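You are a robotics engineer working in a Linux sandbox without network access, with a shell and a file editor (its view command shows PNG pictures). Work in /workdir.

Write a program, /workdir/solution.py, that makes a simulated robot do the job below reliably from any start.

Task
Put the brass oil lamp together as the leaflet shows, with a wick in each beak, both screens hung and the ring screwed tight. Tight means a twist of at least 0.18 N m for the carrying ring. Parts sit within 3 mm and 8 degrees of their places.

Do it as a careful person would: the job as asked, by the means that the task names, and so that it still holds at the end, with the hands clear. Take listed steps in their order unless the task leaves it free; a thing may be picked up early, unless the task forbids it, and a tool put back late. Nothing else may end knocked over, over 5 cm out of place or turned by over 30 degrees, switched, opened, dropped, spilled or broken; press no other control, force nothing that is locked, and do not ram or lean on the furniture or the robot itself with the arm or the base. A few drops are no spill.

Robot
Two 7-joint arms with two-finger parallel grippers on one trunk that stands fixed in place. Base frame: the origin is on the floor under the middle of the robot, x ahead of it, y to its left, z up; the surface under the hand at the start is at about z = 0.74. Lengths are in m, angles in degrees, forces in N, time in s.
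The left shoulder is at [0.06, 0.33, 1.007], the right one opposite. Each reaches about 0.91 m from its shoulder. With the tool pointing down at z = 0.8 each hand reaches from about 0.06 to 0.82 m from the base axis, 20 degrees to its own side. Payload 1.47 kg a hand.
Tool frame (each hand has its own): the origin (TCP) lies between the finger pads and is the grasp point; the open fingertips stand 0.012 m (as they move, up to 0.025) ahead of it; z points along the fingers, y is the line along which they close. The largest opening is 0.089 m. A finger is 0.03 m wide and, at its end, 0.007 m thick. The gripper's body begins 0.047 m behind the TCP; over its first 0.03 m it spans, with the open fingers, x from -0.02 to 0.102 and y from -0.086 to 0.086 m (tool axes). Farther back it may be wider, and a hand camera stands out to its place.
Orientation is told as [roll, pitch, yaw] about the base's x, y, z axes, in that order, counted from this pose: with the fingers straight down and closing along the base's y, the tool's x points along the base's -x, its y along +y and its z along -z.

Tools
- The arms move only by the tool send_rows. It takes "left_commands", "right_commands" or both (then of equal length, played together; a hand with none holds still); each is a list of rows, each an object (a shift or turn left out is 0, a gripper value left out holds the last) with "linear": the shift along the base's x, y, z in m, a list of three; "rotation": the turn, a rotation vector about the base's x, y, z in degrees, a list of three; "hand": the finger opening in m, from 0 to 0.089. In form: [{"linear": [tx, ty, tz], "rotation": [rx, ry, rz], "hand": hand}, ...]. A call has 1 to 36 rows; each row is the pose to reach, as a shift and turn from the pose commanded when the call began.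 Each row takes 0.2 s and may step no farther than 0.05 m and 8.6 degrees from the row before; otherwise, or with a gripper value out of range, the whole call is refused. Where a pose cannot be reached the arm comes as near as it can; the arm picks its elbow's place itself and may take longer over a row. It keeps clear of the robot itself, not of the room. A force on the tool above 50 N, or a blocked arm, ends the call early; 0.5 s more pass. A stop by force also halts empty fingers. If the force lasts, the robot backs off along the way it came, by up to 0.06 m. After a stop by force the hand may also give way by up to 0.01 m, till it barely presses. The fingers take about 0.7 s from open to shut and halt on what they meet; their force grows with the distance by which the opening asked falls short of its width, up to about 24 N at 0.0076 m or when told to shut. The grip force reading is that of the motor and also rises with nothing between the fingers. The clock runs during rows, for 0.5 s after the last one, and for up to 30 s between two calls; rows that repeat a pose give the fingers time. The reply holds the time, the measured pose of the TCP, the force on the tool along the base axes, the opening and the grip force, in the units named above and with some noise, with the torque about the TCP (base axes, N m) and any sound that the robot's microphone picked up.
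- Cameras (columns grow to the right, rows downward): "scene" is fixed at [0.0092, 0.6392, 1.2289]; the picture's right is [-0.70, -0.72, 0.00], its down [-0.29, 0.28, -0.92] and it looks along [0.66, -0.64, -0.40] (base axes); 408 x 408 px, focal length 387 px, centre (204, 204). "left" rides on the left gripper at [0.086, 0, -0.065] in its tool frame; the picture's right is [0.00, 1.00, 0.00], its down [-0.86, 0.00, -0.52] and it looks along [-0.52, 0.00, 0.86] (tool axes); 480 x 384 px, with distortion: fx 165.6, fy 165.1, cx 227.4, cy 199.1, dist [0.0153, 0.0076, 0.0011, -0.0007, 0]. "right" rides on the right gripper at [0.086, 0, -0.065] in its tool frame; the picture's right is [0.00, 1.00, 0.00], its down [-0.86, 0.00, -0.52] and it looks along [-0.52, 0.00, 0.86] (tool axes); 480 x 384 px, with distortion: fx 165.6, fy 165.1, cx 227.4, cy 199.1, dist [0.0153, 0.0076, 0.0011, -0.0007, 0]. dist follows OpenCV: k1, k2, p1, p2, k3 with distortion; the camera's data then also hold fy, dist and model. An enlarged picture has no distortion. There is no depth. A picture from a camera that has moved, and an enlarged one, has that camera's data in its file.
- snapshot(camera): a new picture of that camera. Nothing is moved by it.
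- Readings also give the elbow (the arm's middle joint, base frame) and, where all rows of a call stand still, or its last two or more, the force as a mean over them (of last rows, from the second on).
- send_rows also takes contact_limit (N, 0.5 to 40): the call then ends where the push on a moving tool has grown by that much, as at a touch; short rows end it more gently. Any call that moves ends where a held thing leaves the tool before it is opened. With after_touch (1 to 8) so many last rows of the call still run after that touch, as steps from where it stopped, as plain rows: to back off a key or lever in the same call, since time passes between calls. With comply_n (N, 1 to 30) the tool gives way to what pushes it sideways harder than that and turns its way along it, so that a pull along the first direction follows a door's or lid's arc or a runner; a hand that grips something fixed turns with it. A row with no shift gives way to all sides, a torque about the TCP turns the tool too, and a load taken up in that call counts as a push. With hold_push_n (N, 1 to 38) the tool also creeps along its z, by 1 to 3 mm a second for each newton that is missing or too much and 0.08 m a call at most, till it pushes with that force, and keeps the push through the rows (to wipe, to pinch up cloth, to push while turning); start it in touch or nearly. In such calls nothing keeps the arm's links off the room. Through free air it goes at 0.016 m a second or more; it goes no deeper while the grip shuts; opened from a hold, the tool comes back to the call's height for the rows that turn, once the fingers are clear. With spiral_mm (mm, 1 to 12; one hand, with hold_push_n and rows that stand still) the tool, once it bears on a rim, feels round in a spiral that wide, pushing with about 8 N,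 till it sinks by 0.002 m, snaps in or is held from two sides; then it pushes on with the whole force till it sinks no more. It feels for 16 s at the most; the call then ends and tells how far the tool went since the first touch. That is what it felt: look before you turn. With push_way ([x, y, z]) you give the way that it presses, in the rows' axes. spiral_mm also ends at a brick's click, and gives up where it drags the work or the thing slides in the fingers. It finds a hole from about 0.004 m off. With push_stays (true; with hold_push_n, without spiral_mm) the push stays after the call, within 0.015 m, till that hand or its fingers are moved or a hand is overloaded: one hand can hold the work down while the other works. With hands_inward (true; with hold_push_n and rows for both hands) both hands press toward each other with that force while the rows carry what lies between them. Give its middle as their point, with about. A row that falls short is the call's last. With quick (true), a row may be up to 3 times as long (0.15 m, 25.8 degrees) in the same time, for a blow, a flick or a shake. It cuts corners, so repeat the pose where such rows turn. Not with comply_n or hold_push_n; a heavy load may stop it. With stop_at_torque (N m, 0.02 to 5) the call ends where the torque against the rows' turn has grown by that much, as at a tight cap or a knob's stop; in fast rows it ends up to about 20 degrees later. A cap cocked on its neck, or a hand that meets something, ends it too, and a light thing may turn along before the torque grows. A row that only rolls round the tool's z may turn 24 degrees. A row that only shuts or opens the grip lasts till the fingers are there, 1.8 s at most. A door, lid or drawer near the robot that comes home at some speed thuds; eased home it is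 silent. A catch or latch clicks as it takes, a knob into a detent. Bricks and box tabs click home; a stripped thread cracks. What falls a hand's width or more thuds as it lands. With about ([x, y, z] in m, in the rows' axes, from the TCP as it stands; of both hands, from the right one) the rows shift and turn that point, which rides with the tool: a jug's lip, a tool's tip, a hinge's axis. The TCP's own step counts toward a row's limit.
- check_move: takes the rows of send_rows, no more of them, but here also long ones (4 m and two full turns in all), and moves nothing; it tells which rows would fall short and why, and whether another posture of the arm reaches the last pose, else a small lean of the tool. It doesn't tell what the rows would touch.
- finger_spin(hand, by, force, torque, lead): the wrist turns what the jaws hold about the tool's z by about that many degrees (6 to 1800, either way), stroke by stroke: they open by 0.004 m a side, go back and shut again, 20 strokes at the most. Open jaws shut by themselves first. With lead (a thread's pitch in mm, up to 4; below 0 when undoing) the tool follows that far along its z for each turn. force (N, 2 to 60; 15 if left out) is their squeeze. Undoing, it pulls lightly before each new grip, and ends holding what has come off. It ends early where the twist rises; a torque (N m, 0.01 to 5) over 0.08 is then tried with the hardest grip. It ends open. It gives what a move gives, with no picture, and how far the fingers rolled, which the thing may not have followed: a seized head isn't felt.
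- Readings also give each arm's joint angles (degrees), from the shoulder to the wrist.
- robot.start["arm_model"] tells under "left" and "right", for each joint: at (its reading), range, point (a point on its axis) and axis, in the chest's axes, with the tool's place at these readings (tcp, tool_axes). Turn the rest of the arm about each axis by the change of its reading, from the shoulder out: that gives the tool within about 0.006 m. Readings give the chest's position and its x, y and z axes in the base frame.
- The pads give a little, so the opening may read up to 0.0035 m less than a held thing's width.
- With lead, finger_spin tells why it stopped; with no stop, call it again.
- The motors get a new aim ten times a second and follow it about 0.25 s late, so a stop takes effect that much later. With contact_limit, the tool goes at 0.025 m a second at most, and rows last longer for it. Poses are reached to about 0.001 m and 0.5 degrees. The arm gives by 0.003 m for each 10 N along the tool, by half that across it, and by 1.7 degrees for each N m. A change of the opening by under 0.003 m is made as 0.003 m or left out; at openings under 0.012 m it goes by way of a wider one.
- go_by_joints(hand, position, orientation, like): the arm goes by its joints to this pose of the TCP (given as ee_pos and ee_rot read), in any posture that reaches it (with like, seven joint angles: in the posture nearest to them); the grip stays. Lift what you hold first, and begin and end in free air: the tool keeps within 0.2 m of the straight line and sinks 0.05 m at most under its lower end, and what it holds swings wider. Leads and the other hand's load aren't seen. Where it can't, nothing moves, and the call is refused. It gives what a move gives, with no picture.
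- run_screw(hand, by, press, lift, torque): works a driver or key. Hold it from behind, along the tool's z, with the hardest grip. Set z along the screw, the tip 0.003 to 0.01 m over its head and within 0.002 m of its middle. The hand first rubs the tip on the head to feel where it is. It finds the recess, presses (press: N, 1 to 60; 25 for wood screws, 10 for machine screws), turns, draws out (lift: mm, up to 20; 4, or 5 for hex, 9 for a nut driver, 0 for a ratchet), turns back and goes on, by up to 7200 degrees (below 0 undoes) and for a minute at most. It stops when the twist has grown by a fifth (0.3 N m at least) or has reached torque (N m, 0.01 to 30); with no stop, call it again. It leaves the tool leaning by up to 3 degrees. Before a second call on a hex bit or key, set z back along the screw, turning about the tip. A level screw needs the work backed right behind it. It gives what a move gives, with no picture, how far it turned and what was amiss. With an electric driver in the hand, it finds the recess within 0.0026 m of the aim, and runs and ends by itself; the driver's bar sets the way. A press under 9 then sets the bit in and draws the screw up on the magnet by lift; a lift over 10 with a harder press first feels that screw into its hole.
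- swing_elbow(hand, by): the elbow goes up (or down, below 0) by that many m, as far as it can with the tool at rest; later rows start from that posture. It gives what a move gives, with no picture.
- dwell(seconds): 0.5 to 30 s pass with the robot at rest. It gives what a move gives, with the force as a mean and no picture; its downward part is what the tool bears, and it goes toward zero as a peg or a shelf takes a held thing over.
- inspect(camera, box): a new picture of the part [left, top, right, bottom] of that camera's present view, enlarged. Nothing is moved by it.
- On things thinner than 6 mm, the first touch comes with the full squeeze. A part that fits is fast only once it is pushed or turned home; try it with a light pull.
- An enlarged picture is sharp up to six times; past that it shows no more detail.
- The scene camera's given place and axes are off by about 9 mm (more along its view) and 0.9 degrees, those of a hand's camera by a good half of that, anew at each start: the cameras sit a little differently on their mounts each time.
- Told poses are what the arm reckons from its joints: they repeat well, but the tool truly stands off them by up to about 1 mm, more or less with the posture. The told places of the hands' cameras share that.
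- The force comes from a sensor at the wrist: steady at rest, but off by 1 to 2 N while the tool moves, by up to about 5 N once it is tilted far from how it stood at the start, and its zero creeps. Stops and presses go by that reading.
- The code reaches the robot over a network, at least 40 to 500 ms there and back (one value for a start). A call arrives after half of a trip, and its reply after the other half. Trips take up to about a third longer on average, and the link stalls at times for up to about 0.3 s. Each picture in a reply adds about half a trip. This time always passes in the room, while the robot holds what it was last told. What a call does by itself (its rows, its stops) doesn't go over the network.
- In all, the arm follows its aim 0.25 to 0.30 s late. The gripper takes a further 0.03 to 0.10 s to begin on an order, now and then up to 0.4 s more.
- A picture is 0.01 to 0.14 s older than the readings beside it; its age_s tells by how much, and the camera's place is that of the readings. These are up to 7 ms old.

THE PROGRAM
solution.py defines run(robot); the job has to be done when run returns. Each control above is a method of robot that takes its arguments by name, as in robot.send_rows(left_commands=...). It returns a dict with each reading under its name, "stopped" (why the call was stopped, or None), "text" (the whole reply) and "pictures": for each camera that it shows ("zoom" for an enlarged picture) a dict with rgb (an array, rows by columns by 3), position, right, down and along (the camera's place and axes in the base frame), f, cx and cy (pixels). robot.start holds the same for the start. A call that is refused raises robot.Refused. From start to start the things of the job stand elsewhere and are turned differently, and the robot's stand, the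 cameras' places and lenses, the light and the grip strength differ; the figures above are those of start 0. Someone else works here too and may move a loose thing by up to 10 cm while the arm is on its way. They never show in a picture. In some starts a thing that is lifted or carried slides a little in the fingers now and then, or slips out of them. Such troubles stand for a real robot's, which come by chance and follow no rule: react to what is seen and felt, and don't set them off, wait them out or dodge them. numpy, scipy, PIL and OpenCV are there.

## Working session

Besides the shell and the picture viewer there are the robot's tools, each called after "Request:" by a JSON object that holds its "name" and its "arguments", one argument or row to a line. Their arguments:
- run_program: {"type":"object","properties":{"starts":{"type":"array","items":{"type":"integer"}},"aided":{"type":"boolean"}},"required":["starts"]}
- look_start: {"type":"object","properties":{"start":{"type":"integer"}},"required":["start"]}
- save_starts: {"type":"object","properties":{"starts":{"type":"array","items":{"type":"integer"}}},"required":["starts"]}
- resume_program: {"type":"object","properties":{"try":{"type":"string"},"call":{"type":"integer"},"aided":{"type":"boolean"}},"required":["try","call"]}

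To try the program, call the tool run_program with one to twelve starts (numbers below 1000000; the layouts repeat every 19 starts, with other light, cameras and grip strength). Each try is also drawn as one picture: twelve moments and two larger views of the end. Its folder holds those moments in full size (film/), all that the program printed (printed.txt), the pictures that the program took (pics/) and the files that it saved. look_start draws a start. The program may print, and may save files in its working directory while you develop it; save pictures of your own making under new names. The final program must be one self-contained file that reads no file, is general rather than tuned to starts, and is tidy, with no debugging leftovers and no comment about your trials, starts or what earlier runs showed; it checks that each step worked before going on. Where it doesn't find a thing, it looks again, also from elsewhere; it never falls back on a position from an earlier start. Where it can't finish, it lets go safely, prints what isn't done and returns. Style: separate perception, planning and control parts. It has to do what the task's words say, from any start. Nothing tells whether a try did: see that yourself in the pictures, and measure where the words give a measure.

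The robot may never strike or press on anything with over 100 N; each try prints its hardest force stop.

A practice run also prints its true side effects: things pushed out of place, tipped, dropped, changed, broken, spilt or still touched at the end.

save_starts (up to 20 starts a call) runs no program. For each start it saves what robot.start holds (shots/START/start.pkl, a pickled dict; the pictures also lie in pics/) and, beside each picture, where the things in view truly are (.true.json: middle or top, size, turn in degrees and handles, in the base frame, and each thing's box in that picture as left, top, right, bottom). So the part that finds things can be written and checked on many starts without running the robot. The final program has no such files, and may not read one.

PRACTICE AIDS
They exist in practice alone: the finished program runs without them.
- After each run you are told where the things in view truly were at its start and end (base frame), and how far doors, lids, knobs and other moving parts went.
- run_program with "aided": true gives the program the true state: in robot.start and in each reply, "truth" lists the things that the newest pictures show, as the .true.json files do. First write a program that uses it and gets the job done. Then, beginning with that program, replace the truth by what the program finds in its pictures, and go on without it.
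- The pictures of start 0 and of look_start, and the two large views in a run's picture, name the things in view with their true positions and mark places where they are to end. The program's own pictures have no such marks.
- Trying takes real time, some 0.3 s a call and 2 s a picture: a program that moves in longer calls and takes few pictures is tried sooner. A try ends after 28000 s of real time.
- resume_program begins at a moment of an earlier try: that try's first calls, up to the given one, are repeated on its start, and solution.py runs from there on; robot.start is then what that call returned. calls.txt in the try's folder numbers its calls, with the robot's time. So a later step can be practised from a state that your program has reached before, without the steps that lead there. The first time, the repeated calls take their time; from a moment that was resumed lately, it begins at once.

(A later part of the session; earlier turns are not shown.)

```bash
cd /workdir; cat src/g_job.py
```

```text
# ======================================================================================
# The job: moving about and looking
# ======================================================================================

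SURVEY_WINDOWS = ((32, 70, 232, 230), (222, 70, 422, 230))
SURVEY_SHIFTS = ((0, 0), (0.07, 0.08), (-0.05, -0.1))


def travel(world, hand, posture):
    route = None if posture is None else plan_travel(world.space(hand), hand.q, posture, hand.boxes)
    if route is None:
        raise Mishap(f"the {hand.name} arm has no free way")
    for goal in route:
        hand.swing(goal)


def park(world, hand):
    if abs(hand.tool - hand.chain.forward(hand.home)[0]).max() > 0.02:
        travel(world, hand, hand.home)
    hand.open(FULL_OPENING)


def approach(world, reach):
    """Takes an empty hand to the entry of a piece of work, with its fingers set for it."""
    hand = reach.hand
    hand.open(min(hand.opening, reach.opening))
    travel(world, hand, reach.posture)
    hand.open(reach.opening)


def view_through(world, hand, windows):
    pictures = [hand.picture(window) for window in windows]
    blinds = []
    for each in world.hands:
        poses, halves = hand_boxes(each.opening)
        blinds.append([column[:-2 if each is hand else None] for column in (each.tool @ poses, halves + MM)])
    return View(pictures, hand.camera, merged(blinds))


def look(world, hand, things, margin=0.012):
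    """An enlarged view of the things."""
    corners = [carry(thing.frame, box_corners((thing.shape.boxes[0], thing.shape.boxes[1] + margin))) for thing in things]
    return view_through(world, hand, [hand.camera.window(hand.tool, np.vstack(corners))])


def look_twice(world, hand, things, margin=0.012):
    """Views of the things from a hand and from the other one."""
    return [look(world, each, things, margin) for each in (hand, world.other(hand))]


def visit(world, hand, lookouts):
    """Takes a hand's camera to each of the lookouts that it can reach, and pauses there."""
    park(world, world.other(hand))
    for lookout in lookouts:
        posture = plan_lookout(world, hand, *lookout)
        if posture is not None:
            travel(world, hand, posture)
            hand.open(FULL_OPENING)
            yield


def survey(world, shift):
    """Views of the whole table from both hands."""
    return [view_through(world, hand, SURVEY_WINDOWS)
            for hand in world.hands for _ in visit(world, hand, far_lookouts(world.table, hand, shift))]


def examine(world, part):
    """Looks at a loose part from near by and from several sides, to learn how it lies. Returns whether it is there."""
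    views = []
    for hand in sorted(world.hands, key=lambda hand: norm(hand.chain.shoulder - part.middle)):
        if len(views) < 2:
            views += [look(world, hand, [part], 0.02) for _ in visit(world, hand, near_lookouts(part, hand))]
    if found := find_rest(part.shape, views, [thing for thing in world.things if thing is not part], world.table):
        part.frame = settle(found).frame
    return found is not None


def first_look(world):
    """Finds the table and the things on it, and how the cameras sit."""
    hands, top, wide = world.hands, world.table.top, []
    world.things = [Thing(UNSEEN, pose((0.3, 0, top)))]
    for hand in hands:
        hand.move(raised(hand.tool, max(top + 0.35 - hand.tool[2, 3], 0)), stride=0.03)
    for hand in hands:
        tools = [tool_pose((0.4, hand.side * 0.25, top + 0.38), (0, 0, hand.side * yaw)) for yaw in (0, 10, 20)]
        travel(world, hand, plan_stop(hand, world.space(hand), tools, np.arange(3)))
        wide.append(view_through(world, hand, [(0, 0, *hand.camera.size)]))
        learn_table_colour(wide[-1])
    world.table = find_table(wide)
    world.things.append(find_leaflet(wide, world.table))
    for hand in hands:
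        hand.home = plan_home(world, hand)
    views = survey(world, SURVEY_SHIFTS[0])
    calibrate(views, [find_leaflet(wide + views, world.table)], world.table)
    things, scene = [], [find_leaflet(wide + views, world.table)]
    for shift in (None, *SURVEY_SHIFTS[1:]):
        if missing(things):
            views += survey(world, shift) if shift else []
            things += find_things(missing(things), views, scene + things, world.table)
            fit(things, views, things + scene, (2, 1.5, 1, 1), [hand.camera for hand in hands])
    world.things = [settle(thing) for thing in things] + [find_leaflet(wide + views, world.table)]
    world.lamp = world.loose(FOOT)


def missing(things):
    shapes = [thing.shape for thing in things]
    return [shape for shape, count in STOCK.items() for _ in range(count - shapes.count(shape))]


def find_lamp(world, views):
    """Finds the lamp again, where it was or elsewhere. Returns whether the views show it."""
    body = as_one(world.lamp)
    others = [thing for thing in world.things if thing not in world.lamp and thing.certain]
    if not find_again(body, views, others, world.table):
        return False
    shift_members(world.lamp, body)
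    locate_turning(world.lamp, views, others + world.lamp)
    return True


def view_lamp(world):
    """Views of the whole lamp from where both hands wait."""
    for hand in world.hands:
        park(world, hand)
    return look_twice(world, world.hands[0], world.lamp, 0.04)


def take_stock(world):
    """Looks the table and the lamp over again, from other places too, for whatever is not where it was.

    A doubted part counts to the lamp if it is seen in its seat, or if that is hidden and the part is nowhere else.
    The ring may stand high and face any way there; it is felt for when it is tightened.
    """
    foot, views, hidden = world.lamp[0], [], []
    doubted = [(part.shape, inverse(foot.frame) @ part.frame) for part in world.lamp[1:] if not part.certain]
    world.lamp = [part for part in world.lamp if part.certain or part is foot]
    balance_arm(world.lamp)
    for shift in SURVEY_SHIFTS:
        views += survey(world, shift)
        lamp_found = find_lamp(world, views)
        for thing in world.loose():
            if thing.shape.colour == WOOD:
                find_again(thing, views, world.things, world.table)
            elif thing.shape.colour == BRASS and not (thing.certain and confirm(thing, views, world.things)):
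                world.things.remove(thing)
        if lamp_found and doubted:
            sights = view_lamp(world)
            locate_lamp(world.lamp, sights, world.things)
            for part in (Thing(shape, foot.frame @ seat) for shape, seat in doubted):
                if part.shape in (FONT, ARM):
                    locate_turning([part], sights, world.things)
                balance_arm([*map(replace, world.lamp), part])
                seen = seen_in_seat(part, sights, world.things)
                hidden += [part] * (seen is None or part.shape is RING)
                if seen:
                    world.mount(part)
            doubted = []
        turned_up = find_things(missing(world.things), views, world.things, world.table)
        world.things += map(settle, turned_up)
        for part in turned_up:
            examine(world, part)
        if lamp_found and not missing(world.things):
            return
    for part in hidden:
        if part.shape in missing(world.things):
            world.mount(part)


def check_lamp(world, views, parts):
    """Checks that the views show the lamp, and none of these parts out of its seat."""
    found = locate_lamp(world.lamp, views, world.things)
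    for part in parts:
        part.certain = found and seen_in_seat(part, views, world.things) is not False
    if not found:
        raise Mishap("the lamp is not where it was")
    for part in parts:
        if not part.certain:
            raise Mishap(f"the {part.shape.name} is not seen in its seat")


# ======================================================================================
# The job: handling parts
# ======================================================================================

RING_CLEARANCE = 0.058  # the opening at which the fingers turn freely round the ring
TIGHT, AIMED_TORQUE = 0.18, 0.27  # N m; under a much harder twist the whole lamp would turn


def pick(world, reach):
    """Grips a part on the table, looking at it on the way down. Returns the tool's pose at the entry."""
    hand, part = reach.hand, reach.target
    park(world, world.other(hand))
    approach(world, reach)
    way, planned, part.certain = reach.way, part.frame, False
    try:
        for start, end in ((1, 0.45), (0.45, 0.06)):
            if not confirm(part, [look(world, hand, [part])], world.things):
                raise Mishap(f"the {part.shape.name} is not where it was")
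            way = part.frame @ inverse(planned) @ reach.way
            legs = [(blend(way[-1], way[0], start), 1.5 * MM), (blend(way[-1], way[0], end), 5 * MM)]
            if met := hand.feel(legs + [(way[-1], 1.5 * MM)] * (start < 1), 4):
                if norm((hand.tool - way[-1])[:3, 3]) > 3 * MM:
                    raise Mishap(f"the hand met something over the {part.shape.name}")
        if met:
            hand.move(raised(hand.tool, 1.5 * MM))
        part.rest = part.frame
        hand.grasp(part, reach.grip)
    except Mishap:
        hand.open(reach.opening)
        hand.move(way[0])
        raise
    return way[0]


def pass_over(world, giver, seat):
    """Hands a held part to the other hand, in a grip with which that one can seat it. Returns whether it could."""
    part, taker = giver.load, world.other(giver)
    space = world.free_space(taker, world.lamp, [part])
    onward = [plan_place(taker, space, part.shape, seat, grip) for grip in GRIPS[part.shape]]
    meeting = plan_meeting(world, giver, part, giver.grip, onward)
    if meeting is None:
        return False
    giving, taking = meeting
    travel(world, giver, giving.posture)
    approach(world, taking)
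    views = look_twice(world, taker, [part])
    held = locate_load(part, giver.tool, views, world.things)
    fit([held], views, [thing for thing in world.things if thing is not part], cameras=[views[1].loosen()])
    way = held.frame @ giver.grip.tool @ inverse(giving.way[0]) @ taking.way
    try:
        taker.move(way[0], way[1])
        if taker.feel([(way[-1], 3 * MM)], 4):
            raise Mishap(f"the {taker.name} hand met something on its way to the {part.shape.name}")
        part.frame = held.frame
        taker.grasp(part, taking.grip)
    except Mishap:
        taker.open(taking.opening)
        taker.move(way[0])
        raise
    giver.open(giving.opening)
    giver.move(giver.tool @ inverse(giving.way[0]) @ giving.way[-1])
    park(world, giver)
    return True


def align(world, hand, seat):
    """Brings a held part just over its seat by what both hands see. Returns the tool's pose at the seat."""
    part = hand.load
    for height in (seat.depth + 14 * MM, seat.depth + 9 * MM):
        things = [part, Thing(part.shape, raised(seat.frame, max(seat.depth - part.shape.height - 0.01, 0)))]
        views = look_twice(world, hand, things + [seat.host] * (seat.host.shape is not FOOT))
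        held = locate_load(part, hand.tool, views, world.things)
        if not locate_lamp(world.lamp, views, [thing for thing in world.things if thing is not part], [held]):
            raise Mishap("the lamp is not where it was")
        hand.grip, part.frame = replace(hand.grip, tool=inverse(held.frame) @ hand.tool), held.frame
        goal = seated_tool(hand, seat)
        hand.move(raised(goal, max(hand.tool[2, 3] - goal[2, 3], height)), raised(goal, height), stride=5 * MM)
    return goal


def lower(hand, goal, seat):
    """Lowers a held part towards its seat, slowly where it may catch. Returns whether it has got there.

    A part that has slid in the fingers arrives early; it counts as seated once it is also held from the sides.
    """
    stop = release_height(hand.load.shape, seat)
    leeway = stop + (5 * MM if hand.load.shape is RING else 2.5 * MM)
    marks = ((max(seat.depth - 19 * MM, stop + 3 * MM), 1.3 * MM), (stop + 3 * MM, 5 * MM), (stop or -9 * MM, MM))
    for spiral in (2.5 * MM, 4.5 * MM, None):
        start = hand.tool
        height = start[2, 3] - goal[2, 3]
        met = hand.feel([(raised(start, mark - height), stride) for mark, stride in marks if mark < height], 4.5)
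        if hand.tool[2, 3] - goal[2, 3] < leeway:
            return met or seat.host.shape is FOOT
        if spiral:
            caught = hand.wriggle(spiral)
            if hand.tool[2, 3] - goal[2, 3] < -9 * MM:
                return False
            if hand.tool[2, 3] - goal[2, 3] < (9 * MM if caught else leeway):
                return True
    return False


def insert(world, hand, seat):
    """Puts a held part into its seat and keeps hold of it. Returns the tool's pose for that."""
    for _ in range(3):
        goal = align(world, hand, seat)
        if lower(hand, goal, seat):
            return goal
        hand.move(raised(hand.tool, goal[2, 3] + seat.entry - hand.tool[2, 3]), stride=5 * MM)
    raise Mishap(f"the {hand.load.shape.name} does not go into its seat")


def tighten(hand):
    """Turns the snug ring on in small steps, from a fresh grip. Returns whether the twist has risen enough."""
    ring, grip = hand.load, hand.grip
    hand.open(grip.width + 0.012)
    rest = hand.torque
    hand.grasp(ring, grip)
    torques = [0.0]
    while len(torques) < 18 and np.mean(torques[-2:]) < AIMED_TORQUE:
        hand.roll(7, 7)
        torques.append(hand.torque - rest)
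    return np.mean(torques[-2:]) > TIGHT + 0.03


def wound_back(place):
    """The posture at the entry of a place, with the wrist ready for a clockwise half turn."""
    return np.r_[place.posture[:6], -160 * DEG * place.hand.chain.roll_sense]


def screw_down(hand, goal):
    """Turns the ring, which the hand holds on the rod's thread, in half turns. Returns whether it has got tight."""
    ring, grip = hand.load, hand.grip

    def turned():
        return (heading((inverse(goal) @ hand.tool)[:2, 0]) / DEG + 30) % 360 - 30

    for _ in range(16):
        rest = hand.torque
        stopped = hand.roll(180 - turned(), 8, hold_push_n=3, stop_at_torque=0.12)
        if (stopped or hand.torque - rest > 0.1) and tighten(hand):
            return True
        if turned() > 170:
            hand.open(RING_CLEARANCE)
            hand.roll(-180, 20)
            hand.move(goal @ about_z(turned()))
            hand.grasp(ring, grip)
    return False


def line_up(world, hand):
    """Swings the screen arm into line with the beaks by the screen that the hand holds in its socket."""
    font, arm = world.mounted(FONT)[0], world.mounted(ARM)[0]
    angle = wrap(heading(font.frame[:2, 0]) - heading(arm.frame[:2, 0]), np.pi / 2)
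    motion = twist(np.r_[0, 0, 0, 0, 0, angle], arm.frame[:3, 3])
    eased = raised(hand.tool, 4 * MM)
    hand.move(eased, motion @ eased, stride=2 * MM)
    for part in [arm] + world.mounted(SCREEN):
        part.frame = motion @ part.frame


def leave(world, place, part, frame):
    """Lets go of a part that should now sit on the lamp in this pose, and draws back."""
    hand = place.hand
    hand.open(place.opening)
    part.frame, part.certain = frame, False
    world.mount(part)
    beneath = abs(hand.tool[2, 1]) > 0.15  # a finger that lies under the part has to come out before it goes up
    clear = hand.tool @ pose(-0.03 * beneath * Z)
    hand.move(clear, raised(clear, max(place.way[0, 2, 3] - hand.tool[2, 3], 0.01)))


def put_on(world, place):
    """Mounts a held part on the lamp, draws back and looks whether it sits there."""
    hand, seat, part = place.hand, place.target, place.hand.load
    try:
        travel(world, hand, wound_back(place) if part.shape is RING else place.posture)
        goal = insert(world, hand, seat)
    except Slip:
        if norm((hand.tool - place.way[0])[:2, 3]) < 0.03:
            leave(world, place, part, seat.frame)
        raise
    frame = goal @ inverse(hand.grip.tool)
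    try:
        if part.shape is RING:
            world.tight = screw_down(hand, goal)
            frame = pose(frame[:3, 3], part.frame[:3, :3])
        if part.shape is SCREEN:
            line_up(world, hand)
    finally:
        leave(world, place, part, frame)
    check_lamp(world, look_twice(world, hand, [part] + [seat.host] * (seat.host.shape is not FOOT)), [part])


def put_down(world, place):
    """Sets a held part on the table."""
    hand, part, goal = place.hand, place.hand.load, place.way[-1]
    travel(world, hand, place.posture)
    hand.feel([(raised(goal, 6 * MM), 5 * MM), (raised(goal, -3 * MM), MM)], 3)
    hand.open(place.opening)
    standing = settle(part).frame[2, 2] > 0.99 and over_table(part) < MM
    hand.move(place.way[0])
    part.certain = confirm(part, [look(world, hand, [part])], world.things) if standing else examine(world, part)
    if not part.certain:
        raise Mishap(f"the {part.shape.name} has not stayed where it was put")


def transfer(world, reach, seat):
    """Takes a part from the table to a seat, by way of the other hand if need be."""
    hand, shape = reach.hand, reach.target.shape
    world.attempts[hand, reach.grip] += 1
    hand.move(pick(world, reach), stride=0.01)
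    place = plan_place(hand, world.space(hand, work=world.lamp), shape, seat, hand.grip)
    if (place is None or place.cost > PASSING) and pass_over(world, hand, seat):
        hand = world.other(hand)
        place = plan_place(hand, world.space(hand, work=world.lamp), shape, seat, hand.grip)
    if place is None:
        raise Mishap(f"the {shape.name} is not held in a way to seat it")
    (put_on if seat.host else put_down)(world, place)
    world.attempts.clear()


def nudge(world, reach):
    """Pushes a part along the table with shut fingers, and looks for it anew."""
    hand, way = reach.hand, reach.way
    world.attempts[tuple(unit((way[3] - way[2])[:3, 3]).round(1))] += 1
    park(world, world.other(hand))
    approach(world, reach)
    if hand.feel([(way[1], 5 * MM), (way[2], 2 * MM)], 4):
        hand.move(way[0])
        raise Mishap(f"the hand met something beside the {reach.target.shape.name}")
    reach.target.certain = False
    hand.feel([(way[-2], 3 * MM)], 8)
    hand.move(pose((way[-1] - way[-2])[:3, 3]) @ hand.tool)
    take_stock(world)


def unload(world, hand):
    """Sets a held part down on a free spot, as it lay before or as it lies best."""
    part = hand.load
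    seats = spare_seats(world, part, [*natural_rests(part.shape), part.rest])
    for gap in (0, 6 * MM, 15 * MM):
        spots = [replace(seat, local=raised(seat.local, gap)) for seat in seats]
        if place := cheapest(plan_place(hand, world.space(hand), part.shape, spot, hand.grip) for spot in spots):
            return put_down(world, place)
    raise Mishap(f"there is no room for the {part.shape.name}")


# ======================================================================================
# The job: its steps
# ======================================================================================

ORDER = (BALUSTER, DISH, BEAD, FONT, WICK, COVER, ARM, SCREEN, RING)


def next_shape(world):
    return next((shape for shape in ORDER if len(world.mounted(shape)) < STOCK[shape]), None)


def shift_foot(world):
    """Slides the foot along the table to the site; it is too heavy to hang safely by its smooth rod."""
    foot, reach = world.lamp[0], plan_shift(world)
    if reach is None:
        raise Mishap("no hand can move the foot")
    hand = reach.hand
    pick(world, replace(reach, way=reach.way[:2]))
    shift = (world.site - foot.frame[:3, 3]) * (1, 1, 0)
    try:
        hand.move(pose(shift + MM * Z) @ hand.tool, stride=max(norm(shift) / (MOST_ROWS - 1), 6 * MM))
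    finally:
        hand.open(reach.opening)
        foot.frame = pose((*foot.frame[:2, 3], world.table.top))
        hand.move(pose((reach.way[0] - reach.way[1])[:3, 3]) @ hand.tool)
    if not confirm(foot, [look(world, hand, [foot])], world.things) or norm(world.site - foot.frame[:3, 3]) > 0.02:
        raise Mishap("the foot has not got to the site")
    world.site = foot.frame[:3, 3].copy()


def make_room(world):
    """Brings the foot to a site that both hands reach well, and clears that first."""
    world.site, blocking = choose_site(world)
    for hand in world.hands:
        hand.home = plan_home(world, hand)
    for part in blocking:
        plan = plan_aside(world, part)
        if plan is None:
            raise Mishap(f"no hand can move the {part.shape.name} aside")
        transfer(world, *plan)
    if norm(world.site - world.lamp[0].frame[:3, 3]) > 2 * MM:
        shift_foot(world)


def mount_next(world):
    """Puts the next part on the lamp, or moves something that keeps the hands from it."""
    shape = next_shape(world)
    parts, seats = world.loose(shape), free_seats(world, shape)
    if not parts:
        raise Mishap(f"no {shape.name} is to be seen")
    plan = plan_fetch(world, parts, seats)
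    if plan is None:
        for part in parts:
            examine(world, part)
        plan = plan_fetch(world, parts, seats) or plan_clearing(world, parts, seats)
    if plan:
        transfer(world, *plan)
    elif reach := cheapest(plan_nudge(world, part) for part in parts):
        nudge(world, reach)
    else:
        raise Mishap(f"no hand can get the {shape.name} to its seat")


def retighten(world):
    """Feels for a ring that has been left loose on the rod, and screws it down."""
    ring, grip = world.mounted(RING)[0], GRIPS[RING][0]
    below = [part for part in world.lamp if part is not ring]
    seat = free_seats(replace(world, lamp=below), RING)[0]
    place = cheapest(plan_place(hand, world.free_space(hand, below, [ring]), RING, seat, grip) for hand in world.hands)
    if place is None:
        raise Mishap("no hand can get at the ring")
    hand = place.hand
    park(world, world.other(hand))
    approach(world, replace(place, posture=wound_back(place), opening=RING_CLEARANCE))
    check_lamp(world, look_twice(world, hand, [ring]), [])
    goal = pose((seat.frame @ grip.tool)[:3, 3], hand.tool[:3, :3])
    try:
        for turn in (0, 60, 120):
            if hand.load is None:
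                hand.open(RING_CLEARANCE)
                hand.move(goal @ about_z(turn))
                ring.frame = hand.tool @ inverse(grip.tool)
                with suppress(Mishap):
                    hand.grasp(ring, grip)
        world.tight = hand.load is ring and screw_down(hand, goal)
    finally:
        hand.open(RING_CLEARANCE)
        hand.move(raised(hand.tool, seat.entry))
    if not world.tight:
        raise Mishap("the ring has not got tight")


def last_look(world):
    """Looks the whole lamp over for the parts that nothing holds in their seats."""
    check_lamp(world, view_lamp(world), world.mounted(WICK) + world.mounted(SCREEN))


def recover(world):
    for hand in world.hands:
        if hand.load:
            part = hand.load
            park(world, world.other(hand))
            unload(world, hand)
            part.certain = False
    take_stock(world)


def assemble(world):
    first_look(world)
    if not world.lamp:
        raise Mishap("the foot is not to be seen")
    ready, troubled, mishaps = False, False, 0
    for _ in range(40):
        try:
            if troubled:
                recover(world)
            troubled = False
            if not ready:
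                make_room(world)
                ready = True
            if next_shape(world):
                mount_next(world)
            elif world.tight:
                return last_look(world)
            else:
                retighten(world)
        except Mishap as mishap:
            print(f"Trying again: {mishap}.")
            troubled, mishaps = True, mishaps + 1
            if mishaps > 8:
                raise


def run(robot):
    readings = dict(robot.start)
    hands = [Hand(robot, name, readings) for name in ("left", "right")]
    world = World(Table(0.2, 0.9, min(-0.55, hands[1].read("elbow")[1] - 0.12), 0.7), hands)
    try:
        assemble(world)
    except Mishap as mishap:
        print(f"Giving up: {mishap}.")
    for hand in hands:
        try:
            if hand.load:
                unload(world, hand)
            park(world, hand)
        except Mishap as mishap:
            print(f"The {hand.name} hand could not be cleared: {mishap}.")
    undone = [f"{shape.name} not mounted" for shape in missing(world.lamp) if shape in ORDER] + ["ring not tight"] * (not world.tight)
    print("Not done: " + ", ".join(undone) + "." if undone else "The lamp is put together.")
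```

```bash
cd /workdir; cat src/e_planning.py
```

```text
# ======================================================================================
# Planning: grips, seats and the ways to them
# ======================================================================================


@dataclass(eq=False)
class Grip:
    """The tool's pose in a part's frame, the width between the pads and the middle of their contact."""
    tool: np.ndarray
    width: float
    contact: np.ndarray
    cost: float = 0.0


def grips(width, contact, leans, depth, shift=0, axes=np.eye(4), cost=0.0):
    """Grips that close along y of `axes`, with the camera on either side (sizes in mm, leans in degrees).

    The tool points down and leans over to the +x side. The fingertips reach `depth` past the contact,
    and the pads' middle lies `shift` beside it, towards their upper edge.
    """
    contact, pad = MM * np.array(contact, float), pose((shift * MM, 0, depth * MM - fingertip(width * MM)))
    return [Grip(pose(contact) @ axes @ spin(Y, lean * DEG) @ TOOL_DOWN @ pad @ spin(Z, flip), width * MM, contact, cost)
            for lean in leans for flip in (0, np.pi)]


def about_z(degrees):
    return spin(Z, degrees * DEG)


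GRIPS = {
    FOOT: grips(7, (0, 0, 68), (45, 60), 12),
    BALUSTER: grips(24, (0, 0, 37), (37, 42), 8) + grips(33, (0, 0, 12), (70, 85, 100), 7, 5, cost=0.5)
    + grips(33, (0, 0, 12), (130, 180), 7, cost=0.5),
    DISH: grips(22, (0, 0, 19.5), (37, 42), 6, 7),
    BEAD: grips(26.4, (0, 0, 10), (35, 40), 5, 9) + grips(26.4, (0, 0, 10), (75, 90), 8, 6, cost=0.5),
    FONT: grips(53, (0, 0, 26), (0,), 4, axes=about_z(45)) + grips(53, (0, 0, 26), (30,), 5, 3, about_z(45), 0.3)
    + grips(53, (0, 0, 26), (180,), 2.5, axes=about_z(45), cost=0.5),
    WICK: grips(11.8, (0, 0, 20), (0,), 5.5) + grips(11.8, (0, 0, 22), (25,), 4.8, cost=0.3)
    + grips(11.8, (0, 0, 23.5), (45,), 3.2, -12.8, cost=0.5) + grips(11.8, (0, 0, 20), (98,), 4.5, 10.5, cost=0.3),
    COVER: grips(21, (0, 0, 25), (0,), 9) + grips(21, (0, 0, 25), (25, 45), 5.5, 7, cost=0.3)
    + grips(54, (0, 0, 1.5), (120, 150, 180), 6, cost=0.5),
    ARM: grips(20.8, (0, 0, 14), (0,), 10) + grips(20.8, (0, 0, 15), (-25, 25), 6, cost=0.3)
    + [grip for turn in range(30, 180, 30) for grip in grips(20.8, (0, 0, 17), (0,), 5, axes=about_z(turn), cost=0.3)]
    + [grip for side in (1, -1) for roll, width in ((0, 5.6), (90, 6.9))
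       for grip in grips(width, (side * 48, 0, 7), (0, 180), 4, axes=spin(X, roll * DEG), cost=0.5)],
    SCREEN: grips(48, (-1, 0, 1.6), (20, 35, 50, 67, 80, 90), 8) + grips(48, (-1, 0, 8), (20, 35, 50), 6, cost=0.3)
    + grips(48, (-1, 0, 1.6), (50, 67, 80, 90), 5, cost=0.4) + grips(48, (-1, 0, 1.6), (20, 35, 50), 6, -9, cost=0.4)
    + [grip for roll in (33, -33) for grip in grips(53.5, (-1, 0, 1.3), (50, 67, 85, 100), 6, 0, spin(X, roll * DEG), 0.7)]
    + [grip for roll in (70, -70) for grip in grips(64.2, (-1, 0, 0), (60, 75, 105, 120), 6, 0, spin(X, roll * DEG), 1.1)]
    + grips(8.6, (-14, 0, 8), (-90,), 8, cost=0.3) + grips(8.6, (-14, 0, 8), (-110, -70), 4, cost=0.5)
    + [grip for way in (-90, -60, -30, 0, 30, 60, 90)
       for grip in grips(1.9, (-1, 10 * np.sin(way * DEG), -23), (180 - way,), 6, axes=about_z(90), cost=0.7)],
    RING: grips(6, (0, 0, 53), (0,), 11) + grips(40.8, (0, 0, 36.3), (100,), 4.5, -9, about_z(90))
    + grips(40.8, (0, 0, 36.3), (80, 90, 115), 2.5, -9, about_z(90), 0.4),
}
STACK = {BALUSTER: 40 * MM, DISH: 78 * MM, BEAD: 98 * MM, FONT: 118 * MM, COVER: 148 * MM, ARM: 174 * MM, RING: 196 * MM}
SPARES = ((16 * MM, 0.0), (8 * MM, 0.4))  # how much wider than a part the fingers open, and the cost of that
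GOOD_ENOUGH, PASSING, NO_WAY = 1.2, 4.0, 100.0  # costs: of a plan that needs no rival, of a handover, of no plan


@dataclass(eq=False)
class Seat:
    """Where a part is to go, on a host or else on the table, and how deep it goes in there."""
    host: Thing | None
    local: np.ndarray
    depth: float

    @property
    def frame(self):
        return self.host.frame @ self.local if self.host else self.local

    @property
    def entry(self):
        """How far over the seat a hand comes and goes: clear of it with the part, and clear of the part without."""
        return max(self.depth + 0.025, 0.065)

    def frames(self, shape):
        """All the poses in which a part of this shape fills the seat; on the table it may face any way."""
        frames = self.frame @ symmetries(shape)
        if self.host or (self.frame[2, 2] > 0.99 and not shape.order):
            return frames
        turns = [twist(np.r_[0, 0, 0, 0, 0, yaw], carry(self.frame, shape.middle)) for yaw in np.arange(12) * 30 * DEG]
        return np.concatenate([turn @ frames for turn in turns])


@dataclass(eq=False)
class Reach:
    """A hand's way into a piece of work: tool poses from the entry to the work, and the posture at the entry."""
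    cost: float
    hand: object
    target: object
    grip: Grip
    opening: float
    way: np.ndarray
    posture: np.ndarray


def cheapest(options):
    return min((option for option in options if option), key=lambda option: option.cost, default=None)


def symmetries(shape):
    count = shape.order or 24
    return np.array([spin(Z, 2 * np.pi * i / count) for i in range(count)])


def backed(tools, directions, distances):
    """For each tool pose, the poses at these distances from it along its direction."""
    ways = np.repeat(tools[:, None], len(distances), axis=1)
    ways[..., :3, 3] += np.broadcast_to(directions, (len(tools), 3))[:, None] * np.array(distances)[:, None]
    return ways


def tightness(gaps, roomy=0.012):
    """The cost of passing things so closely."""
    return np.where(gaps > 1.5 * MM, 1.5 * (1 - np.minimum(gaps / roomy, 1)) ** 2, np.inf)


def way_gap(space, ways, boxes):
    """The least gap of the hand along each way, on which it doesn't turn. The work, at its end, is looked at first."""
    gaps, corners = np.full(len(ways), AMPLE), list(np.swapaxes(ways, 0, 1))
    between = [np.linspace(a, b, int(norm((b - a)[:, :3, 3]).max(initial=0) / 0.018) + 2)[1:-1] for a, b in zip(corners, corners[1:])]
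    for tools in itertools.chain(corners[::-1], *between):
        open_ways = np.flatnonzero(gaps > 0)
        gaps[open_ways] = np.minimum(gaps[open_ways], space.hand_gap(tools[open_ways], boxes))
    return gaps


def best_postures(space, ways):
    """For each way, the best posture at its entry and the cost of following it from there (inf if it can't)."""
    postures, costs = np.zeros((len(ways), 7)), np.full(len(ways), np.inf)
    if len(ways) == 0:
        return postures, costs
    chain = space.chain
    entries, index = chain.postures(ways[:, 0])
    q, slack, gap = entries, np.full(len(index), np.inf), np.full(len(index), AMPLE)
    for step in range(ways.shape[1]):
        if len(q) == 0:
            return postures, costs
        q, arrived = chain.track(q, ways[index, step], rounds=6)
        slack, gap = np.minimum(slack, chain.slack(q)), np.minimum(gap, space.arm_gap(q))
        keep = arrived & (slack > 0) & (gap > 3 * MM)
        entries, index, q, slack, gap = entries[keep], index[keep], q[keep], slack[keep], gap[keep]
    strain = 1.5 * (1 - np.minimum(slack / (25 * DEG), 1)) ** 2 + tightness(gap, AMPLE)
    strain += abs(entries[:, [2, 4, 6]]) @ (0.1, 0.15, 0.03)
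    for k in np.argsort(-strain):
        postures[index[k]], costs[index[k]] = entries[k], strain[k]
    return postures, costs


def best_reach(hand, space, target, grip, ways, extras=0.0):
    """The best of the ways to take or leave a part with a grip, or None."""
    near = norm(ways[..., :3, 3] - 0.25 * ways[..., :3, 2] - hand.chain.shoulder).max(axis=1) < 0.75
    near &= space.floor_gap(ways[:, -1], hand_boxes(grip.width)) > MM
    ways, extras = ways[near], np.broadcast_to(extras, len(ways))[near]
    options = np.array([tightness(way_gap(space, ways, hand_boxes(grip.width + spare))) + cost for spare, cost in SPARES])
    costs = grip.cost + extras + options.min(axis=0)
    usable = np.flatnonzero(np.isfinite(costs))
    postures, strains = best_postures(space, ways[usable])
    if not np.isfinite(strains).any():
        return None
    best = np.argmin(costs[usable] + strains)
    k = usable[best]
    opening = grip.width + SPARES[np.argmin(options[:, k])][0]
    return Reach(costs[k] + strains[best], hand, target, grip, opening, ways[k], postures[best])


def plan_pick(hand, space, part, grip):
    """The best way to take a part off the table with a grip: straight down, or along the tool."""
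    tools = part.frame @ symmetries(part.shape) @ grip.tool
    tools = tools[tools[:, 2, 2] < -0.3]
    leaning = tools[tools[:, 2, 2] > -0.97]
    distances = (0.085, 0.05, 0.02, 0)
    ways = np.concatenate([backed(tools, Z, distances), backed(leaning, unit(0.4 * Z - leaning[:, :3, 2]), distances)])
    return best_reach(hand, space, part, grip, ways, 0.3 * (np.arange(len(ways)) >= len(tools)))


def plan_place(hand, space, shape, seat, grip):
    """The best way to lower a part into its seat with a grip."""
    tools = seat.frames(shape) @ grip.tool
    upright = tools[:, 2, 2] < (-0.99 if shape is RING and seat.host else 0.15)
    heights = np.r_[seat.entry, np.linspace(seat.depth, 0, int(seat.depth / 0.05) + 2)]
    return best_reach(hand, space, seat, grip, backed(tools[upright], Z, heights + release_height(shape, seat)))


def release_height(shape, seat):
    """How far over its seat a part is let go: with the font on the rod, the rod's tip would meet the palm."""
    return 2 * MM if shape is FONT and seat.host else 0.0


@dataclass
class World:
    """What is known of the table, the things on it and the hands.

    `lamp` lists the foot and what is on it; `site` is where it is to be built;
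    `attempts` counts what has been tried since a part was last put anywhere: picks by hand and grip, pushes by their way.
    """
    table: Table
    hands: list
    things: list = field(default_factory=list)
    lamp: list = field(default_factory=list)
    site: np.ndarray = field(default_factory=lambda: np.array([0.5, 0, TABLE_TOP]))
    tight: bool = False
    attempts: Counter = field(default_factory=Counter)

    def other(self, hand):
        return self.hands[hand is self.hands[0]]

    def loose(self, shape=None):
        held = [hand.load for hand in self.hands]
        return [thing for thing in self.things if thing not in self.lamp + held and shape in (None, thing.shape)]

    def mounted(self, shape):
        return [thing for thing in self.lamp if thing.shape is shape]

    def mount(self, part):
        """Counts a part to the lamp."""
        self.things += [part] * (part not in self.things)
        self.lamp.append(part)
        balance_arm(self.lamp)

    def space(self, hand, posture=None, work=(), ignoring=()):
        """The room for a hand, with the other arm where it is or else in the given posture."""
        other = self.other(hand)
        tools, links = other.chain.spheres(other.q if posture is None else posture)
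        things = [thing for thing in self.things if thing not in (hand.load, *work, *ignoring)]
        things.append(Thing(hand_shape(round(other.opening / MM)), tools[0]))
        return Space(hand.chain, self.table, np.vstack([links[0], other.chain.column()]), cloud_of(things), cloud_of(work))

    def free_space(self, hand, work=(), ignoring=()):
        """The room for a hand once the other one is out of the way."""
        return self.space(hand, self.other(hand).home, work, ignoring)


def cloud_of(things):
    return np.vstack([np.empty((0, 4))] + [thing.cloud for thing in things])


def passable(world, reach):
    """Whether a hand gets from where it waits to the entry of a piece of work."""
    hand = reach.hand
    return plan_travel(world.free_space(hand), hand.home, reach.posture, hand_boxes(reach.opening)) is not None


def free_seats(world, shape):
    """The seats on the lamp that wait for a part of this shape."""
    foot = world.lamp[0]
    if shape is WICK:
        seats = [Seat(world.mounted(FONT)[0], turn @ WICK_SOCKET, 11.6 * MM) for turn in symmetries(FONT)]
    elif shape is SCREEN:
        # The arm tips on the rod: a socket sinks under a screen, and it stands high while the other one is loaded.
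        arm, sag = world.mounted(ARM)[0], 74 * MM * ARM_TIP
        sunk, depth = inverse(arm.frame) @ raised(levelled(arm), -sag), 13.3 * MM + sag * (1 + len(world.mounted(SCREEN)))
        seats = [Seat(arm, sunk @ turn @ SCREEN_SOCKET, depth) for turn in symmetries(ARM)]
    else:
        host = world.mounted(FONT)[0] if shape is ARM else foot
        # The screen arm is to lie square to the right hand's reach, so that this hand gets at both its ends.
        turn = heading(foot.frame[:3, 3] - world.hands[1].chain.shoulder) + np.pi / 2 - heading(host.frame[:2, 0])
        turn -= wrap(turn, np.pi / 2) * (shape is ARM)
        height = foot.frame[2, 3] + STACK[shape] - host.frame[2, 3]
        seats = [Seat(host, pose(height * Z) @ spin(Z, turn), FOOT.height - STACK[shape])]
    return [seat for seat in seats if all(norm(seat.frame[:3, 3] - part.frame[:3, 3]) > 0.02 for part in world.mounted(shape))]


def plan_fetch(world, parts, seats):
    """Shares the seats out among the parts. Returns the easiest pick and its seat, or None.

    The hand that picks a part can seat it, or else pass it to the other hand.
    """
    shape = parts[0].shape

    @cache
    def room(hand, part):
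        return world.free_space(hand, [part]) if part else world.free_space(hand, world.lamp, parts)

    @cache
    def pick(hand, part, grip):
        reach = plan_pick(hand, room(hand, part), part, grip)
        return reach and replace(reach, cost=reach.cost + PASSING * max(world.attempts[hand, grip] - 1, 0))

    @cache
    def place(hand, seat, grip):
        return plan_place(hand, room(hand, None), shape, seat, grip)

    @cache
    def gets_to(reach):
        return passable(world, reach)

    def route(part, seat):
        picks, best, least = [], None, NO_WAY
        for grip in sorted(GRIPS[shape], key=lambda grip: grip.cost):
            if least < GOOD_ENOUGH + 2 * grip.cost:
                break
            for option in filter(None, (pick(hand, part, grip) for hand in world.hands)):
                picks.append(option)
                onward = option.cost < least and place(option.hand, seat, grip)
                if onward and option.cost + onward.cost < least and gets_to(option):
                    best, least = option, option.cost + onward.cost
        for option in sorted(picks, key=lambda option: option.cost)[:8]:
            if option.cost + PASSING < least and gets_to(option):
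                onward = [place(world.other(option.hand), seat, grip) for grip in GRIPS[shape]]
                if plan_meeting(world, option.hand, part, option.grip, onward):
                    return option.cost + PASSING, option
        return least, best

    routes = [[route(part, seat) for seat in seats] for part in parts]
    costs = np.array([[cost for cost, _ in row] for row in routes])
    i, j = min(zip(*linear_sum_assignment(costs)), key=lambda pair: costs[pair])
    return (routes[i][j][1], seats[j]) if costs[i, j] < NO_WAY else None


def mating_grips(shape, held, onward):
    """How the other hand can take a held part, clear of the hand that holds it: (cost, place, way in the part's frame)."""
    holding = Thing(hand_shape(round(held.width / MM)), held.tool).cloud
    parting = np.vstack([Thing(hand_shape(round((held.width + SPARES[1][0]) / MM)), held.tool @ pose(-back * Z)).cloud
                         for back in (0, 0.015, 0.04)])
    options = []
    for place in filter(None, onward):
        tools = symmetries(shape) @ place.grip.tool
        ways = backed(tools, -tools[:, :3, 2], (0.085, 0.04, 0.015, 0))
        open_hand = hand_boxes(place.grip.width + SPARES[0][0])
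        gaps = box_gap(ways.reshape(-1, 4, 4), open_hand, holding).reshape(len(ways), -1).min(axis=1)
        gaps = np.minimum(gaps, box_gap(tools, hand_boxes(place.grip.width), np.vstack([holding, parting])))
        if gaps.max() > 2.5 * MM:
            options.append((place.cost + tightness(gaps.max()), place, ways[np.argmax(gaps)]))
    return sorted(options, key=lambda option: option[0])


def plan_meeting(world, giver, part, held, onward):
    """Where one hand passes a part to the other, for one of the onward places: the ways of both, or None."""
    taker, table, random = world.other(giver), world.table, np.random.default_rng(0)
    spaces = {hand: world.free_space(hand, ignoring=[part]) for hand in world.hands}
    giving = backed(held.tool[None], -held.tool[:3, 2], (0, 0.04, 0.085))[0]
    for _, place, taking in mating_grips(part.shape, held, onward)[:3]:
        frames = np.tile(np.eye(4), (6000, 1, 1))
        frames[:, :3, :3] = Rotation.random(len(frames), random).as_matrix()
        frames[:, :3, 3] = random.uniform((table.front + 0.06, -0.25, table.top + 0.1), (0.62, 0.25, table.top + 0.32), (len(frames), 3))
        sides = ((giver, giving, held, SPARES[1][0]), (taker, taking, place.grip, SPARES[0][0]))
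        for hand, way, _, _ in sides:
            ahead = frames[:, :3, :3] @ way[0, :3, 2]
            frames = frames[(ahead[:, 2] < 0.1) & (ahead[:, 0] > -0.3) & (ahead[:, 1] * hand.side < 0.1)]
        frames = frames[:250]
        costs, postures = 3 * (frames[:, 2, 3] - table.top), []
        for hand, way, grip, spare in sides:
            ways, boxes = frames[:, None] @ way, hand_boxes(grip.width + spare)
            gaps = np.minimum(way_gap(spaces[hand], ways[:, [0, -1]], boxes), spaces[hand].floor_gap(ways[:, -1], boxes))
            entries, strains = best_postures(spaces[hand], ways)
            costs = costs + strains + 2 * tightness(gaps - 0.015)
            postures.append(entries)
        for k in np.argsort(costs)[:min(np.isfinite(costs).sum(), 10)]:
            arrived = taker.chain.track(postures[1][k], frames[k] @ taking[-1:], rounds=8)[0]
            if world.space(taker, postures[0][k], ignoring=[part]).arm_gap(np.vstack([postures[1][k], arrived])).min() > 0.01:
                return [Reach(costs[k], hand, part, grip, grip.width + spare, frames[k] @ way, entries[k])
                        for (hand, way, grip, spare), entries in zip(sides, postures)]
    return None


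def distances_to(things, spots):
    """How far each spot on the table is from each thing, seen from above."""
    return np.array([cKDTree(thing.cloud[:, :2]).query(spots[:, :2])[0] for thing in things])


def choose_site(world):
    """Where to build the lamp: in good reach of both hands and away from the parts that go on late.

    Returns the foot's place and the parts that have to be set aside before it can slide there.
    """
    foot, table = world.lamp[0], world.table
    spots = level_grid(np.arange(max(table.front + 0.08, 0.36), 0.64, 0.01), np.arange(-0.16, 0.17, 0.01)).reshape(-1, 3)
    spots = np.vstack([foot.frame[:3, 3], spots])
    things = world.loose()
    paths = np.linspace(spots[0], spots, 20)
    passing = distances_to(things, paths.reshape(-1, 3)).reshape(len(things), *paths.shape[:2])
    distances, blocking = passing[:, -1], passing.min(axis=1) < np.minimum(passing[:, 0] - 0.5 * MM, 0.071)
    costs = 0.7 * (np.arange(len(spots)) > 0) + 3 * abs(spots[:, 1])
    for hand in world.hands:
        costs += (np.maximum(norm((spots - hand.chain.shoulder)[:, :2]) - 0.54, 0) / 0.05) ** 2
    for thing, distance, blocks in zip(things, distances, blocking):
        late = thing.shape in (WICK, COVER, ARM, SCREEN, RING)
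        crowding = (1.5 if late else 0.3) * np.maximum(1 - (distance - 0.07) / (0.08 if late else 0.04), 0) ** 2
        moving = np.inf if thing.shape not in GRIPS else 1.5 if thing.frame[2, 2] > 0.99 else 3.0
        costs += np.where(blocks, moving, crowding)
    best = np.argmin(costs)
    return spots[best], [thing for thing, blocks in zip(things, blocking) if blocks[best]]


def spare_seats(world, part, frames, shared=False):
    """Free spots on the table for a part that lies as in these poses, near it and well away from the lamp's site.

    They are in good reach of one hand, or of both if `shared`.
    """
    table, shape = world.table, part.shape
    spots = level_grid(np.arange(table.front, table.back, 0.03), np.arange(table.right, table.left, 0.03)).reshape(-1, 3)
    room = distances_to([thing for thing in world.things if thing is not part], spots).min(axis=0) - shape.radius
    reach = (np.max if shared else np.min)([norm(spots - hand.chain.shoulder) for hand in world.hands], axis=0)
    away = norm((spots - part.middle)[:, :2])
    costs = away + (away < 0.04) + 4 * np.maximum(0.06 - room, 0) + (4 if shared else 2) * np.maximum(reach - 0.55, 0)
    aside = cKDTree(np.linspace(world.lamp[0].frame[:3, 3], world.site, 20)).query(spots)[0] - shape.radius
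    costs += 10 * (~table.holds(spots, shape.radius + 0.04) | (room < 0.025) | (aside < 0.085))
    costs += 10 * (norm(spots - world.site) < shape.radius + 0.15)
    seats = []
    for _ in range(2):
        spot = spots[np.argmin(costs)]
        costs += 5 * (norm(spots - spot) < 0.15)
        for frame in frames:
            low = np.r_[carry(frame, shape.middle)[:2], carry(frame, shape.vertices)[:, 2].min()]
            seats.append(Seat(None, pose(spot - low) @ frame, 0.05))
    return seats


def natural_rests(shape):
    """How a part is best left on the table: upright, or a screen face up on its hook, sloping or about to sink so."""
    return [spin(Y, -67 * DEG), spin(Y, -87 * DEG)] if shape is SCREEN else [np.eye(4)]


def plan_aside(world, part):
    """The pick and the spare seat for moving a loose part out of the way, or None."""
    return plan_fetch(world, [part], spare_seats(world, part, [part.frame, natural_rests(part.shape)[0]]))


def plan_clearing(world, parts, seats):
    """A move that frees one of the parts for the seats: that of a close neighbour, or of the part itself. Else None."""

    def fetchable(candidates, gone):
        return plan_fetch(replace(world, things=[thing for thing in world.things if thing not in gone]), candidates, seats)

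    points = cloud_of(parts)
    gaps = {thing: distances_to([thing], points).min() for thing in world.loose() if thing.shape in GRIPS and thing not in parts}
    crowding = sorted((thing for thing in gaps if gaps[thing] < 0.05), key=gaps.get)
    for count, thing in enumerate(crowding, 1):
        if fetchable(parts, crowding[:count]) and (plan := plan_aside(world, thing)):
            return plan
    for part in parts:
        for seat in spare_seats(world, part, [*natural_rests(part.shape), part.frame], shared=True):
            if (plan := plan_fetch(world, [part], [seat])) and fetchable([Thing(part.shape, seat.frame)], [part]):
                return plan
    return None


def plan_nudge(world, part, length=0.045):
    """How shut fingers can push a part into more room, or None. The push is short, in case a stand goes along."""
    table, boxes, points = world.table, hand_boxes(0.0), part.cloud[:, :3]
    things = [thing for thing in world.things if thing is not part]
    obstacles, top = cloud_of(things)[:, :3], points[:, 2].max() - table.top
    tree = cKDTree(obstacles[obstacles[:, 2] > points[:, 2].min() + 2 * MM])
    heights = [1.5 * MM] + [height for height in (12 * MM, min(top - 7 * MM, 0.03)) if 11 * MM < height < top - 6 * MM]
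    turns = np.array([about_z(yaw) @ spin(Y, lean * DEG) @ TOOL_DOWN @ about_z(roll) @ pose(-fingertip(0.0) * Z)
                      for yaw in range(0, 360, 30) for lean in (0, 25, 45) for roll in range(0, 360 if lean else 1, 90)])
    turns[:, 2, 3] -= (turns[:, 2, :3] @ box_corners(boxes).T).min(axis=1) + turns[:, 2, 3]
    ways, costs = [], []
    for way in np.c_[circle(1, 12), np.zeros(12)]:
        end = part.middle + length * way
        gaps = [tree.query(points + share * length * way, distance_upper_bound=0.01)[0].min() for share in (0, 0.25, 0.6, 1)]
        if min(gaps[1:]) < min(gaps[0], 3 * MM) or not table.holds(end, part.shape.radius + 0.02):
            continue
        room = distances_to(things, points + length * way).min()
        crowding = 30 * max(0.05 - room, 0) + 30 * max(0.2 - norm((end - world.site)[:2]), 0)
        crowding += PASSING * world.attempts[tuple(way.round(1))]
        start = (part.middle + way * (np.min((points - part.middle) @ way) - 0.021)) * (1, 1, 0)
        steps = [(0, 0.085), (0, 0.03), (0, 0), (0.03, 0), (length + 0.01, 0), (length, 0.085)]
        for height in heights:
            ways.append(np.stack([pose(start + along * way + (table.top + height + up) * Z) @ turns for along, up in steps], axis=1))
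            costs.append(crowding + 40 * height + 2 * (1 + turns[:, 2, 2]) + 0.7 * (1 - abs(turns[:, :3, 1] @ way)))
    options = []
    for hand in world.hands if ways else ():
        space, order = world.free_space(hand, ignoring=[part]), np.argsort(np.concatenate(costs))
        paths = np.concatenate(ways)[order]
        totals = np.concatenate(costs)[order] + tightness(box_gap(paths[:, 2], boxes, part.cloud), 5 * MM)
        totals += tightness(way_gap(space, paths, boxes))
        usable = np.argsort(totals)[:min(np.isfinite(totals).sum(), 60)]
        options.append(cheapest(Reach(totals[k] + strain, hand, part, None, 0.0, paths[k], posture)
                                for k, posture, strain in zip(usable, *best_postures(space, paths[usable])) if np.isfinite(strain)))
    return cheapest(option for option in options if option and passable(world, option))


def plan_shift(world):
    """The best way to take the foot low by its rod, slide it to the site and leave it there, or None.

    The fingers should push the rod ahead of a pad: if they draw it by friction, it creeps out of them.
    """
    foot, picks = world.lamp[0], []
    shift = (world.site - foot.frame[:3, 3]) * (1, 1, 0)
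    for hand, grip in itertools.product(world.hands, GRIPS[FOOT]):
        tools = foot.frame @ symmetries(FOOT) @ grip.tool
        taking = backed(tools, unit(0.4 * Z - tools[:, :3, 2]), (0.085, 0))
        sliding = [pose(share * shift) @ taking[:, 1:] for share in (0.25, 0.5, 0.75, 1)]
        ways = np.concatenate([taking, *sliding, pose(shift) @ taking[:, :1]], axis=1)
        rod = tightness(3 * box_gap(taking[0], hand_boxes(grip.width + SPARES[0][0]), foot.cloud).min())
        drag = 2 * abs(np.cross(tools[:, :3, 1], unit(shift))[:, 2])
        picks.append(best_reach(hand, world.free_space(hand, ignoring=[foot]), foot, grip, ways, rod + drag))
    return cheapest(pick for pick in picks if pick and passable(world, pick))


def seated_tool(hand, seat):
    """The tool's pose that brings its load into a seat with the least turn."""
    part = hand.load
    if part.shape.order and part.shape is not RING:
        frames = seat.frame @ symmetries(part.shape)
        return frames[np.argmin(norm(turn_between(part.frame, frames)))] @ hand.grip.tool
    turn = Rotation.align_vectors(seat.frame[:3, 2], part.frame[:3, 2])[0].as_matrix()
    return pose(seat.frame[:3, 3], turn @ part.frame[:3, :3]) @ hand.grip.tool


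def plan_stop(hand, space, tools, extras):
    """The best posture for waiting with open fingers at one of these tool poses, or None."""
    postures, costs = best_postures(space, np.array(tools)[:, None])
    costs += extras + tightness(space.hand_gap(np.array(tools), hand_boxes(FULL_OPENING)) - 0.01)
    return postures[np.argmin(costs)] if np.isfinite(costs).any() else None


def plan_home(world, hand):
    """Where a hand waits, out of the other one's way, with its camera on the lamp's site."""
    options = list(itertools.product((0.31, 0.35), (0.38, 0.34, 0.30), (15, 5, -5)))
    tools = []
    for x, y, tilt in options:
        place = np.array([x, hand.side * y, world.table.top + 0.37])
        tools.append(pose(place) @ spin(Z, heading(world.site - place)) @ spin(Y, -tilt * DEG) @ TOOL_DOWN)
    posture = plan_stop(hand, world.space(hand), tools, np.array(options) @ (2, -6, -0.02))
    return hand.home if posture is None else posture


def plan_lookout(world, hand, eye, yaw, dip):
    """The posture that puts a hand's camera at or near a point, looking this way, or None."""
    options = list(itertools.product((0, 10, 20), (0, 0.04, 0.08)))
    mount, tools = hand.camera.told, []
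    for turn, back in options:
        frame = spin(Z, hand.side * (yaw + turn) * DEG) @ spin(Y, dip * DEG - np.arcsin(mount[2, 2])) @ TOOL_DOWN
        tools.append(pose(eye - back * X - carry(frame, mount[:3, 3])) @ frame)
    return plan_stop(hand, world.space(hand), tools, np.array(options) @ (0.06, 15))


def far_lookouts(table, hand, shift):
    """Where a hand's camera surveys its half of the table from: places, yaws and dips (degrees)."""
    middle = np.array([table.front, table.right + (0.86 if hand.side > 0 else 0.38), table.top + 0.385])
    return [(middle + (x + shift[0], hand.side * (y + shift[1]), 0), yaw, dip)
            for x, y, yaw, dip in ((0.02, 0, 0, 58), (0.14, -0.07, 10, 50), (0.47, -0.03, 170, 66), (0.30, 0.03, 180, 59))]


def near_lookouts(thing, hand):
    """Where a hand's camera sees a thing from, close and from all sides: places, yaws and dips (degrees)."""
    return [(thing.middle - 0.25 * (about_z(hand.side * yaw) @ spin(Y, dip * DEG))[:3, 0], yaw, dip)
            for yaw, dip in ((-55, 48), (0, 75), (55, 48), (170, 58))]
```

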